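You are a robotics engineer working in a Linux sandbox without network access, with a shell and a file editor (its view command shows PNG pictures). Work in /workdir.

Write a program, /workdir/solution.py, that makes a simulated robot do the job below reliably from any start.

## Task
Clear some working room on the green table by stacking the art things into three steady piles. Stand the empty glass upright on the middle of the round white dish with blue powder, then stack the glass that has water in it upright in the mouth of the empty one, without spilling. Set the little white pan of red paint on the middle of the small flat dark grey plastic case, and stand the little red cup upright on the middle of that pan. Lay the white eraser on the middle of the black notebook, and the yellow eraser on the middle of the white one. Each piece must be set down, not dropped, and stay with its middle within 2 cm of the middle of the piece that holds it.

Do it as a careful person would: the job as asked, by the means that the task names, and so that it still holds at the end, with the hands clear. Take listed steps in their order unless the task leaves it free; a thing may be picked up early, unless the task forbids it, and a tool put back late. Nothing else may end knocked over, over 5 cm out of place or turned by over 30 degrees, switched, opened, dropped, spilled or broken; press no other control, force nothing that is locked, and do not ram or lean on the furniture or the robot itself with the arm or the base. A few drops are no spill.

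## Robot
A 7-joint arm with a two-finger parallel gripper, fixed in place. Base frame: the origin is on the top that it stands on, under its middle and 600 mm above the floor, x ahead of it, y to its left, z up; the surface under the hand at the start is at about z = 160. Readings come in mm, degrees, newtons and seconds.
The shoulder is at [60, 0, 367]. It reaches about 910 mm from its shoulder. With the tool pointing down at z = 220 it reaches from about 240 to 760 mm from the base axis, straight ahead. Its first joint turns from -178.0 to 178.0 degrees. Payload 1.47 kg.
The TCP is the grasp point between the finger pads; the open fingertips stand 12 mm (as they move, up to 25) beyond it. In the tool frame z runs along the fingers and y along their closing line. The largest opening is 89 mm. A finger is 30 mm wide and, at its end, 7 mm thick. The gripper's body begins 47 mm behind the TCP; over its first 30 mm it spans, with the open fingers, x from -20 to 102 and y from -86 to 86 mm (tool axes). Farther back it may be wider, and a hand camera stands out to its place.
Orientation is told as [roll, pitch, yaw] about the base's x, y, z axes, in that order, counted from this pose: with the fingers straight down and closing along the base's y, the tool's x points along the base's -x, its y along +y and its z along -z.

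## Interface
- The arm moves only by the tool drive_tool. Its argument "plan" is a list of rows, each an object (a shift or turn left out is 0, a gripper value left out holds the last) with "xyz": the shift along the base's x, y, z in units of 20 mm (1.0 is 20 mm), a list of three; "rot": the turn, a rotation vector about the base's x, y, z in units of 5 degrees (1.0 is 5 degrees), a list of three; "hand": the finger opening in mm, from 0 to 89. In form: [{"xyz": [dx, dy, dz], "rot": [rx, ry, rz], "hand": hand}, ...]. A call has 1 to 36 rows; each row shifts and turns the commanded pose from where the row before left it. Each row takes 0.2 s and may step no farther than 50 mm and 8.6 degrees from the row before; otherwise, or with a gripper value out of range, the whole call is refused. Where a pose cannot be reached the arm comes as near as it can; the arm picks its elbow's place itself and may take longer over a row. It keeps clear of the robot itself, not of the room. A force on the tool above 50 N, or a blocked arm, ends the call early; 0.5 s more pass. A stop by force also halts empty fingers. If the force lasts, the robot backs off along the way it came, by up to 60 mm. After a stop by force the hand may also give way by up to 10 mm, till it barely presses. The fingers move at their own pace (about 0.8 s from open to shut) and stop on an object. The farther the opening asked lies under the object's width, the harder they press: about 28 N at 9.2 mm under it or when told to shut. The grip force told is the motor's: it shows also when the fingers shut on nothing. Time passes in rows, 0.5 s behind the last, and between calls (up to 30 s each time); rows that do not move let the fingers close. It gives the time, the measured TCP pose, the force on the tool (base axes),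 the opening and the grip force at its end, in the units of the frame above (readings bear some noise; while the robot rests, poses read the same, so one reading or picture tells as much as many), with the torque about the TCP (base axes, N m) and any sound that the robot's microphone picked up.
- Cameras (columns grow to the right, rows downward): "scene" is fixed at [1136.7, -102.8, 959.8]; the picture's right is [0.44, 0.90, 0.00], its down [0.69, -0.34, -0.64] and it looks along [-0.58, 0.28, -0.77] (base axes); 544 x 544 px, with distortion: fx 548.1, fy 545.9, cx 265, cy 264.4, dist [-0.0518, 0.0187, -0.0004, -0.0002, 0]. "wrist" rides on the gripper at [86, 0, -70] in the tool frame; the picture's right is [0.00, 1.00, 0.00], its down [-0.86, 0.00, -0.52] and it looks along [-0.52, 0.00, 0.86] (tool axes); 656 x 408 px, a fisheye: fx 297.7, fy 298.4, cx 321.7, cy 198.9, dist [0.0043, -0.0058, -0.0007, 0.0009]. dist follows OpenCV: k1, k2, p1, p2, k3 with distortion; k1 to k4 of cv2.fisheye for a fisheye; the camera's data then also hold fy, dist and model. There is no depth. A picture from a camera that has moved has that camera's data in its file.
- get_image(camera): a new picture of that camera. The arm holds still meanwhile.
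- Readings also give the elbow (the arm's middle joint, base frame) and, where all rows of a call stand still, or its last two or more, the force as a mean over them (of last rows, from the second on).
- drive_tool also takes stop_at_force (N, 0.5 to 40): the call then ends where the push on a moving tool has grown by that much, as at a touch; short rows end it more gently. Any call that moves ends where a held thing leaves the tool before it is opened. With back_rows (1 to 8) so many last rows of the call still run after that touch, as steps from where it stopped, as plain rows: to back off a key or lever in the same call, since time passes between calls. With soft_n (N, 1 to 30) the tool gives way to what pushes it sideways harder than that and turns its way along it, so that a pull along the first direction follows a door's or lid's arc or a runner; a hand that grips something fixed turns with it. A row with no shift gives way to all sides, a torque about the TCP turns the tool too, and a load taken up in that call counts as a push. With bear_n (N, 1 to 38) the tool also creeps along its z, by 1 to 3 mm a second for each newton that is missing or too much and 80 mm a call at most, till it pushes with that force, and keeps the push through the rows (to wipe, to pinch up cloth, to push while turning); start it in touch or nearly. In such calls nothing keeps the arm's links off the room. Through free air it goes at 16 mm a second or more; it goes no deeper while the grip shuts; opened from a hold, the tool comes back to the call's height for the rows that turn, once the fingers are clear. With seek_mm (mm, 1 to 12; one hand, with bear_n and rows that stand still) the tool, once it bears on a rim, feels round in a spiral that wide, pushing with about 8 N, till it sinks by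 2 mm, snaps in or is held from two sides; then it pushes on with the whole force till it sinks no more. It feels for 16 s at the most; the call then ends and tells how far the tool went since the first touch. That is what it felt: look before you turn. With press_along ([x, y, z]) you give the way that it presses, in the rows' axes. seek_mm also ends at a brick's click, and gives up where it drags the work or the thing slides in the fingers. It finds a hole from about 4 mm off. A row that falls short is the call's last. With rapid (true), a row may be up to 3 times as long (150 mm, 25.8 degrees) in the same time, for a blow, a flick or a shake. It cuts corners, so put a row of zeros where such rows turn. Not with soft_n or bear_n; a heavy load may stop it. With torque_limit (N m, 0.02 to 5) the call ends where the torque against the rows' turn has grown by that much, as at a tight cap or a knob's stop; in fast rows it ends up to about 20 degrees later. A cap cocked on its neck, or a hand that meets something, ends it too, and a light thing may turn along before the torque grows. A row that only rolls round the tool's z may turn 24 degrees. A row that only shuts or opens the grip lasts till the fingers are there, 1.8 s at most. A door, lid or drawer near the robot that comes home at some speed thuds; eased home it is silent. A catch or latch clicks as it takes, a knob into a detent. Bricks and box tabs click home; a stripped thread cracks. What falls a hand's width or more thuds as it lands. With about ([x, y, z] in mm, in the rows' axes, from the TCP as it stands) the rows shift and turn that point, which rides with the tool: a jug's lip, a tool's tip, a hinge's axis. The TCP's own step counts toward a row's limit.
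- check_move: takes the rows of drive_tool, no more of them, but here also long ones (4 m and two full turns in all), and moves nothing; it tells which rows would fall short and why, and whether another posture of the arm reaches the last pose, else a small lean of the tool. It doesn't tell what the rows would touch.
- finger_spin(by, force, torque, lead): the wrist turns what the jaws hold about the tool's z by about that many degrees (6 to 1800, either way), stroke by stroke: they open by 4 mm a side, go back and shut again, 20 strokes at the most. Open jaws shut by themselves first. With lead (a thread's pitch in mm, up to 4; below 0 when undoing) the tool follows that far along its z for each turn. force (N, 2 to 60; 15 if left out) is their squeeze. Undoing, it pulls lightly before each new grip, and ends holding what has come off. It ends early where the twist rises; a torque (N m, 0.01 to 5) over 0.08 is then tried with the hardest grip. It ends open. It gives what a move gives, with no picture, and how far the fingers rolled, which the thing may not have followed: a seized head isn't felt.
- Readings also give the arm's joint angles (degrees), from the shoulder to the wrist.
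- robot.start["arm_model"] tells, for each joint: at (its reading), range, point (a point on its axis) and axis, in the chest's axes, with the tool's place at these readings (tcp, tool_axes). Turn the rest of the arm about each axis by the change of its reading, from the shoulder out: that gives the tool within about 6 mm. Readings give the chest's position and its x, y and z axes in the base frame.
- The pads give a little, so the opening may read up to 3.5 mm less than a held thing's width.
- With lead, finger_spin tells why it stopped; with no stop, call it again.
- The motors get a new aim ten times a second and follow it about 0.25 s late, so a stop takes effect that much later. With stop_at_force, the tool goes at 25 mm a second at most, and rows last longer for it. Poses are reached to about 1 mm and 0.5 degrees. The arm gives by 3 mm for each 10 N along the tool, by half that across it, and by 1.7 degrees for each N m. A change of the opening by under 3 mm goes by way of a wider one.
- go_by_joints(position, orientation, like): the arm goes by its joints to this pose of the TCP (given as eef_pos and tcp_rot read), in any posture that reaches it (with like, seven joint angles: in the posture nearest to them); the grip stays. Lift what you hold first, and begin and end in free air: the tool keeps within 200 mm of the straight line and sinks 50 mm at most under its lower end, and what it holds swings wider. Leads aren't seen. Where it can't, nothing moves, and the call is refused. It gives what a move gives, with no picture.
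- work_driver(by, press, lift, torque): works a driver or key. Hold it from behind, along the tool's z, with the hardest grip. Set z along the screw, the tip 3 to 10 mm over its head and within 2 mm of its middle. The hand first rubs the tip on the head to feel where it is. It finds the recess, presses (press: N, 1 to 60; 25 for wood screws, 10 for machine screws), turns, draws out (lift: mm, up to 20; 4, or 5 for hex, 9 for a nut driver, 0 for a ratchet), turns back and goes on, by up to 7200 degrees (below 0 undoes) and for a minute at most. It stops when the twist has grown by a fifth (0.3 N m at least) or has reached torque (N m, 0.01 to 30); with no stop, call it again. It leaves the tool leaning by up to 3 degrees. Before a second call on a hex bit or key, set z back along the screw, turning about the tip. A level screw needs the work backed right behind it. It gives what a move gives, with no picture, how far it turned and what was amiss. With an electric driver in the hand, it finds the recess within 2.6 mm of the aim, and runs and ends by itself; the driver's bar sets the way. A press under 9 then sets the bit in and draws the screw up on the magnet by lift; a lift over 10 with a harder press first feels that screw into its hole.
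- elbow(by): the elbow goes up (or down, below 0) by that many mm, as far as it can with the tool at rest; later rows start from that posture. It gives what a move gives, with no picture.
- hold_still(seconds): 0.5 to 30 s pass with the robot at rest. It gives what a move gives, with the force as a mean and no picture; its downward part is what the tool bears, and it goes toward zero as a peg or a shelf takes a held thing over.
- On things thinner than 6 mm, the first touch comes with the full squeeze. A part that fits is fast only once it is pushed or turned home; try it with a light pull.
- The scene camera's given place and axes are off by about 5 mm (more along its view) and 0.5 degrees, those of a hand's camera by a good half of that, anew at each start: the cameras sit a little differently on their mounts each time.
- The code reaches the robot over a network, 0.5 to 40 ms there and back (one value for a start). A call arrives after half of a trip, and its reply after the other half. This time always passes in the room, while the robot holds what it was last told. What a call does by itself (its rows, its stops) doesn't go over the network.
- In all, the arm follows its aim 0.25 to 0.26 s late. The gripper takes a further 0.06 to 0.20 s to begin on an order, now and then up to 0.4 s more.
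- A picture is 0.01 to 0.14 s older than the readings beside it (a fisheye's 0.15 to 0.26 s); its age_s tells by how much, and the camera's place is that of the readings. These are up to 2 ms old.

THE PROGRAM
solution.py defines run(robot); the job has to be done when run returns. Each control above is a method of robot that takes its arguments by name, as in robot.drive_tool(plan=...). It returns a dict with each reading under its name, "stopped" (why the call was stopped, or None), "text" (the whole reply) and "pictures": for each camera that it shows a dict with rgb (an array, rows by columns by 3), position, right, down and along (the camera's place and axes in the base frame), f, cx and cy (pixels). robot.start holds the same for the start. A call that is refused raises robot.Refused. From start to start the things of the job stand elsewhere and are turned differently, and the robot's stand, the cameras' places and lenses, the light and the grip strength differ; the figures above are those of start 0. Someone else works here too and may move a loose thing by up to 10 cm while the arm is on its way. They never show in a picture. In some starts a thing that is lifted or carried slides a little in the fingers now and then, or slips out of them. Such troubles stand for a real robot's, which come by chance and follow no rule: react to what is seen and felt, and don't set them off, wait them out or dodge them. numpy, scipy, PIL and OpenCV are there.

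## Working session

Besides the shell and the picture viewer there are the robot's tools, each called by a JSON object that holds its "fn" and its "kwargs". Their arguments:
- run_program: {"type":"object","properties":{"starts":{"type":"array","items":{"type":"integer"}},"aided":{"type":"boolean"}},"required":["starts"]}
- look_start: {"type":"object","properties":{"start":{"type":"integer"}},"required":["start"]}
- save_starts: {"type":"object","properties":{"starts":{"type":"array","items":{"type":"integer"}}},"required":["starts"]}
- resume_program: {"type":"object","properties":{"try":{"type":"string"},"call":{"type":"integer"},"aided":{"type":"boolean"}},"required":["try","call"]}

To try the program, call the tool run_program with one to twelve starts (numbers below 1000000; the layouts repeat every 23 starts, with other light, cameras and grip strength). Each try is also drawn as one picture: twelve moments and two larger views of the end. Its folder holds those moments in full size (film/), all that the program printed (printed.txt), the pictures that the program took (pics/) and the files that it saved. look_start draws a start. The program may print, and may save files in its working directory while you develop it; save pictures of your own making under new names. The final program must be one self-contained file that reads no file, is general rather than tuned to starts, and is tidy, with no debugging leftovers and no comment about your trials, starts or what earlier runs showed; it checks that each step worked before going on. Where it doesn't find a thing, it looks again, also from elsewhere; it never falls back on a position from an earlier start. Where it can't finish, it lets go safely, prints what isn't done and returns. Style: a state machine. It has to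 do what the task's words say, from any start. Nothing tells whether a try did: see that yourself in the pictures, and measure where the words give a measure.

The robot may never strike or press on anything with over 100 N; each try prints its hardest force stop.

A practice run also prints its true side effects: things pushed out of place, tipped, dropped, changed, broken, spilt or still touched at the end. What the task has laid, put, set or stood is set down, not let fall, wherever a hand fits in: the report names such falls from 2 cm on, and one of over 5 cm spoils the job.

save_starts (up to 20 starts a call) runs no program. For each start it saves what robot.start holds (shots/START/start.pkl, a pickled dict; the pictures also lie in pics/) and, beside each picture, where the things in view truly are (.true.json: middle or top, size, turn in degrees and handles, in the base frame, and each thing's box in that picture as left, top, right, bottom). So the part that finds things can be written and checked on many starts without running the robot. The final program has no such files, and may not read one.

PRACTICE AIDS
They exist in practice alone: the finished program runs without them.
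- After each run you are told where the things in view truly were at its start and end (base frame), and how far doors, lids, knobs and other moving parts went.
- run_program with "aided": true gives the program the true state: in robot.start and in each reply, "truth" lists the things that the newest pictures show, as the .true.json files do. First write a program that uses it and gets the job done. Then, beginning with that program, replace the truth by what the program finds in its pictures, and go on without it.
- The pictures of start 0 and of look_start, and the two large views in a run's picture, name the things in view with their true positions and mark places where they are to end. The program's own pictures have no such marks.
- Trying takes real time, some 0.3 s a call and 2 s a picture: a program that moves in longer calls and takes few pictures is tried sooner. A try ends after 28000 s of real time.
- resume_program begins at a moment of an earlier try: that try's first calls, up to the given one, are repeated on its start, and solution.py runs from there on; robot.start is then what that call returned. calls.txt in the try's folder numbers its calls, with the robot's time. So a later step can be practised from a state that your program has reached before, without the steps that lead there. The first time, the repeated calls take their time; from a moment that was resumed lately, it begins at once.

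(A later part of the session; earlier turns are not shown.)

View /workdir/runs/037_start1050/film.png

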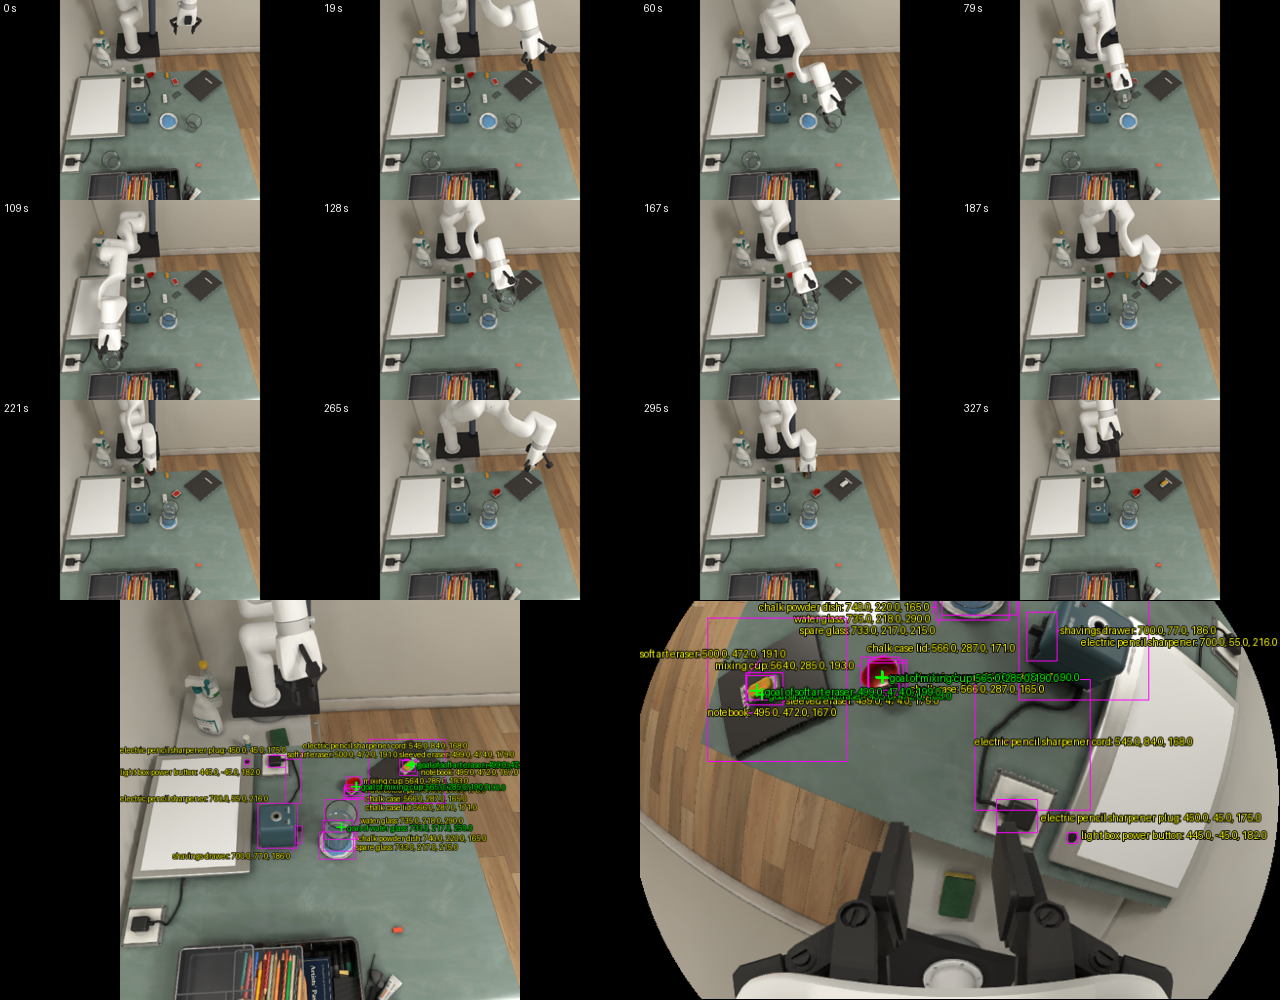

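View /tmp/empty_grips.png

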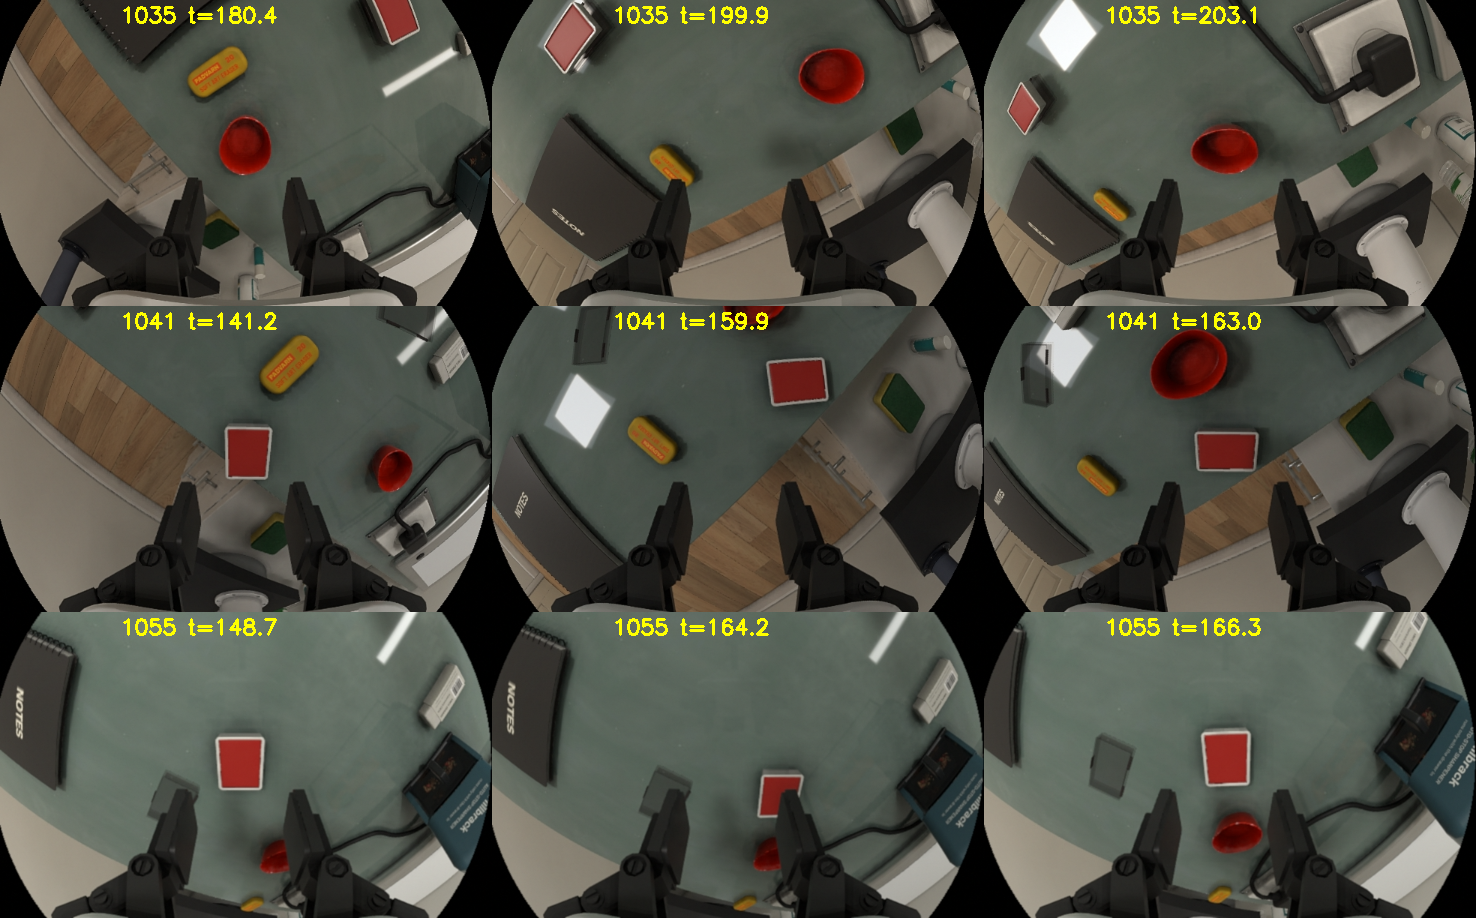

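```bash
cd /workdir && cat > /tmp/e.py <<'E'
import glob, cv2, numpy as np
rs=sorted(glob.glob('runs/036_*')+glob.glob('runs/037_*'))
T=[]
for r in rs:
    im=cv2.imread(sorted(glob.glob(r+'/film/*.png'))[-1]); im=cv2.resize(im,(300,300),interpolation=cv2.INTER_AREA)
    cv2.putText(im,r[-4:],(4,18),0,0.6,(0,255,255),2); T.append(im)
cv2.imwrite('/tmp/ends.png',np.vstack([np.hstack(T[i:i+6]) for i in range(0,24,6)]))
E
python3 /tmp/e.py; cmp solution.py v/final_d.py && cmp solution.py runs/037_start1059/solution.py && echo same
```

```text
same
```

View /tmp/ends.png

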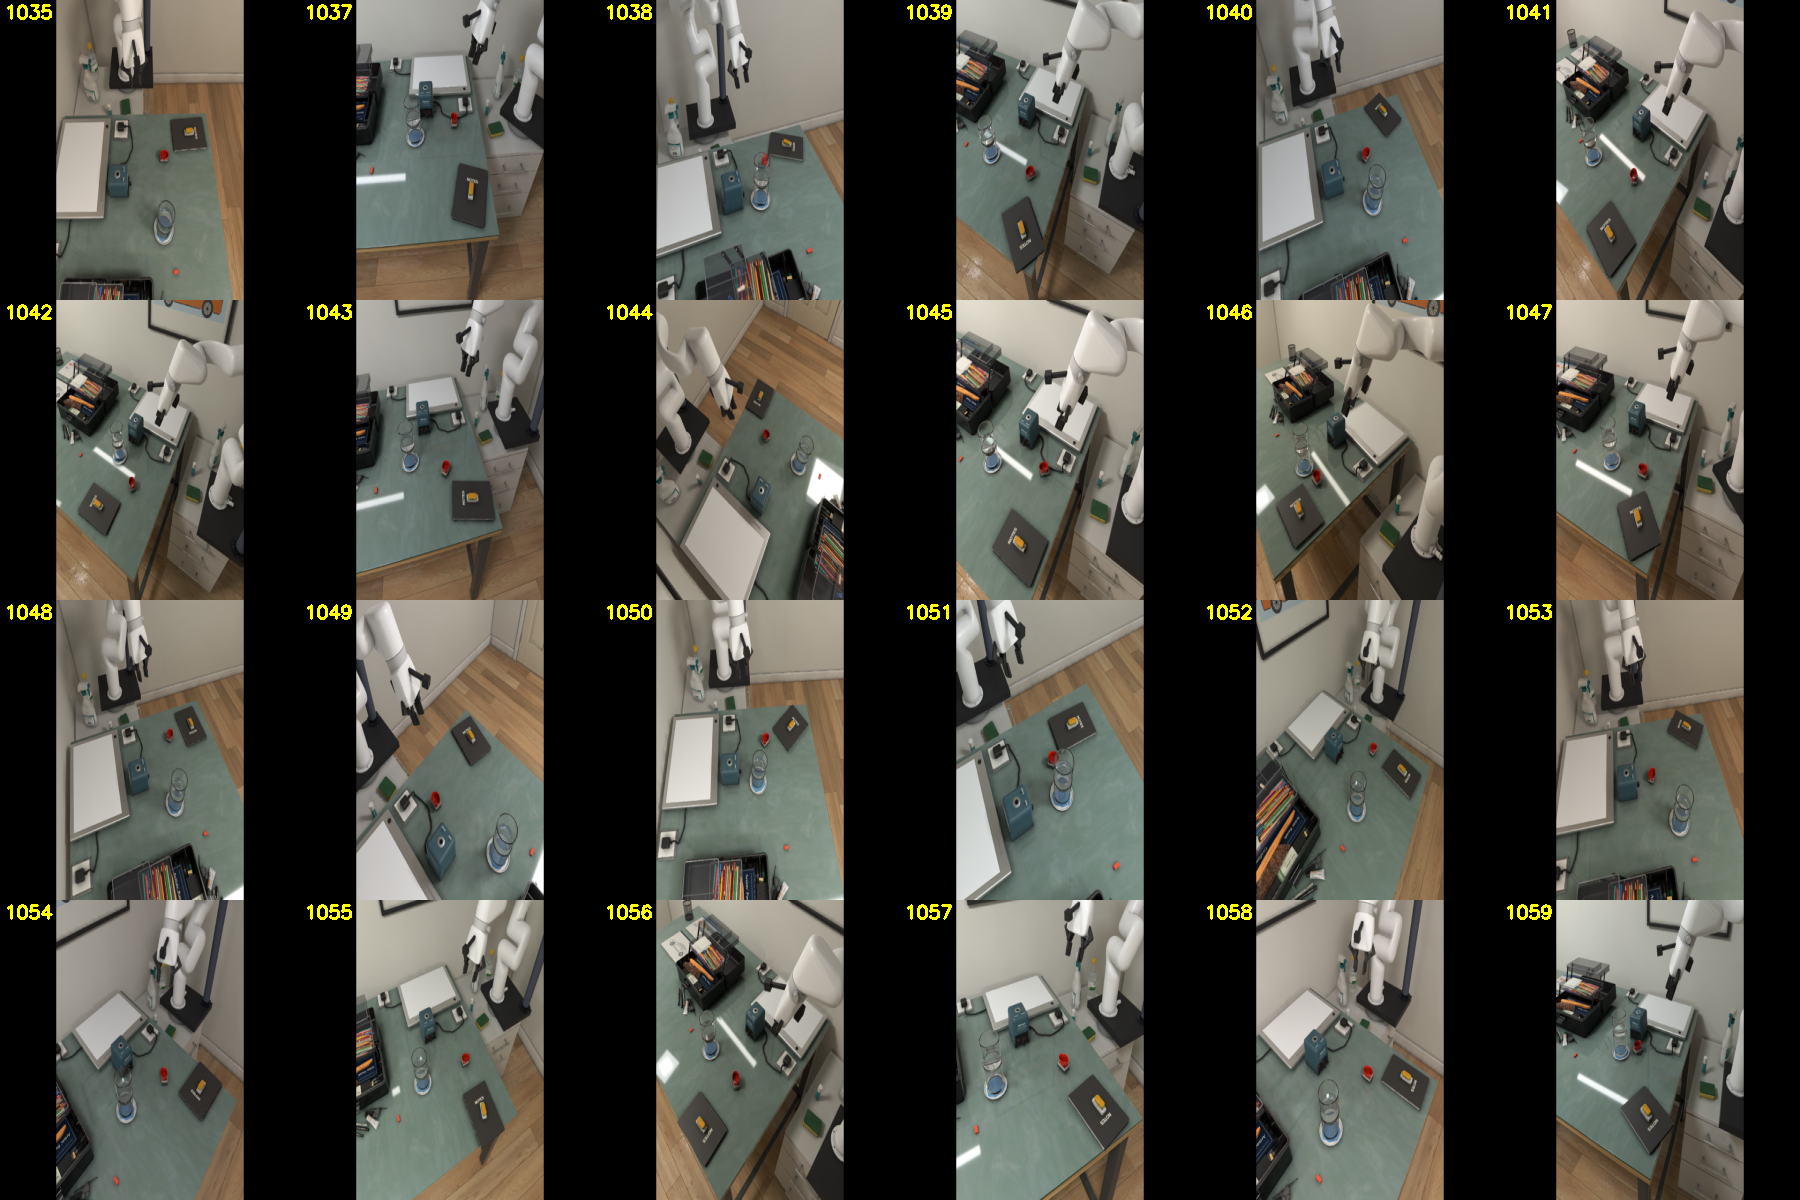

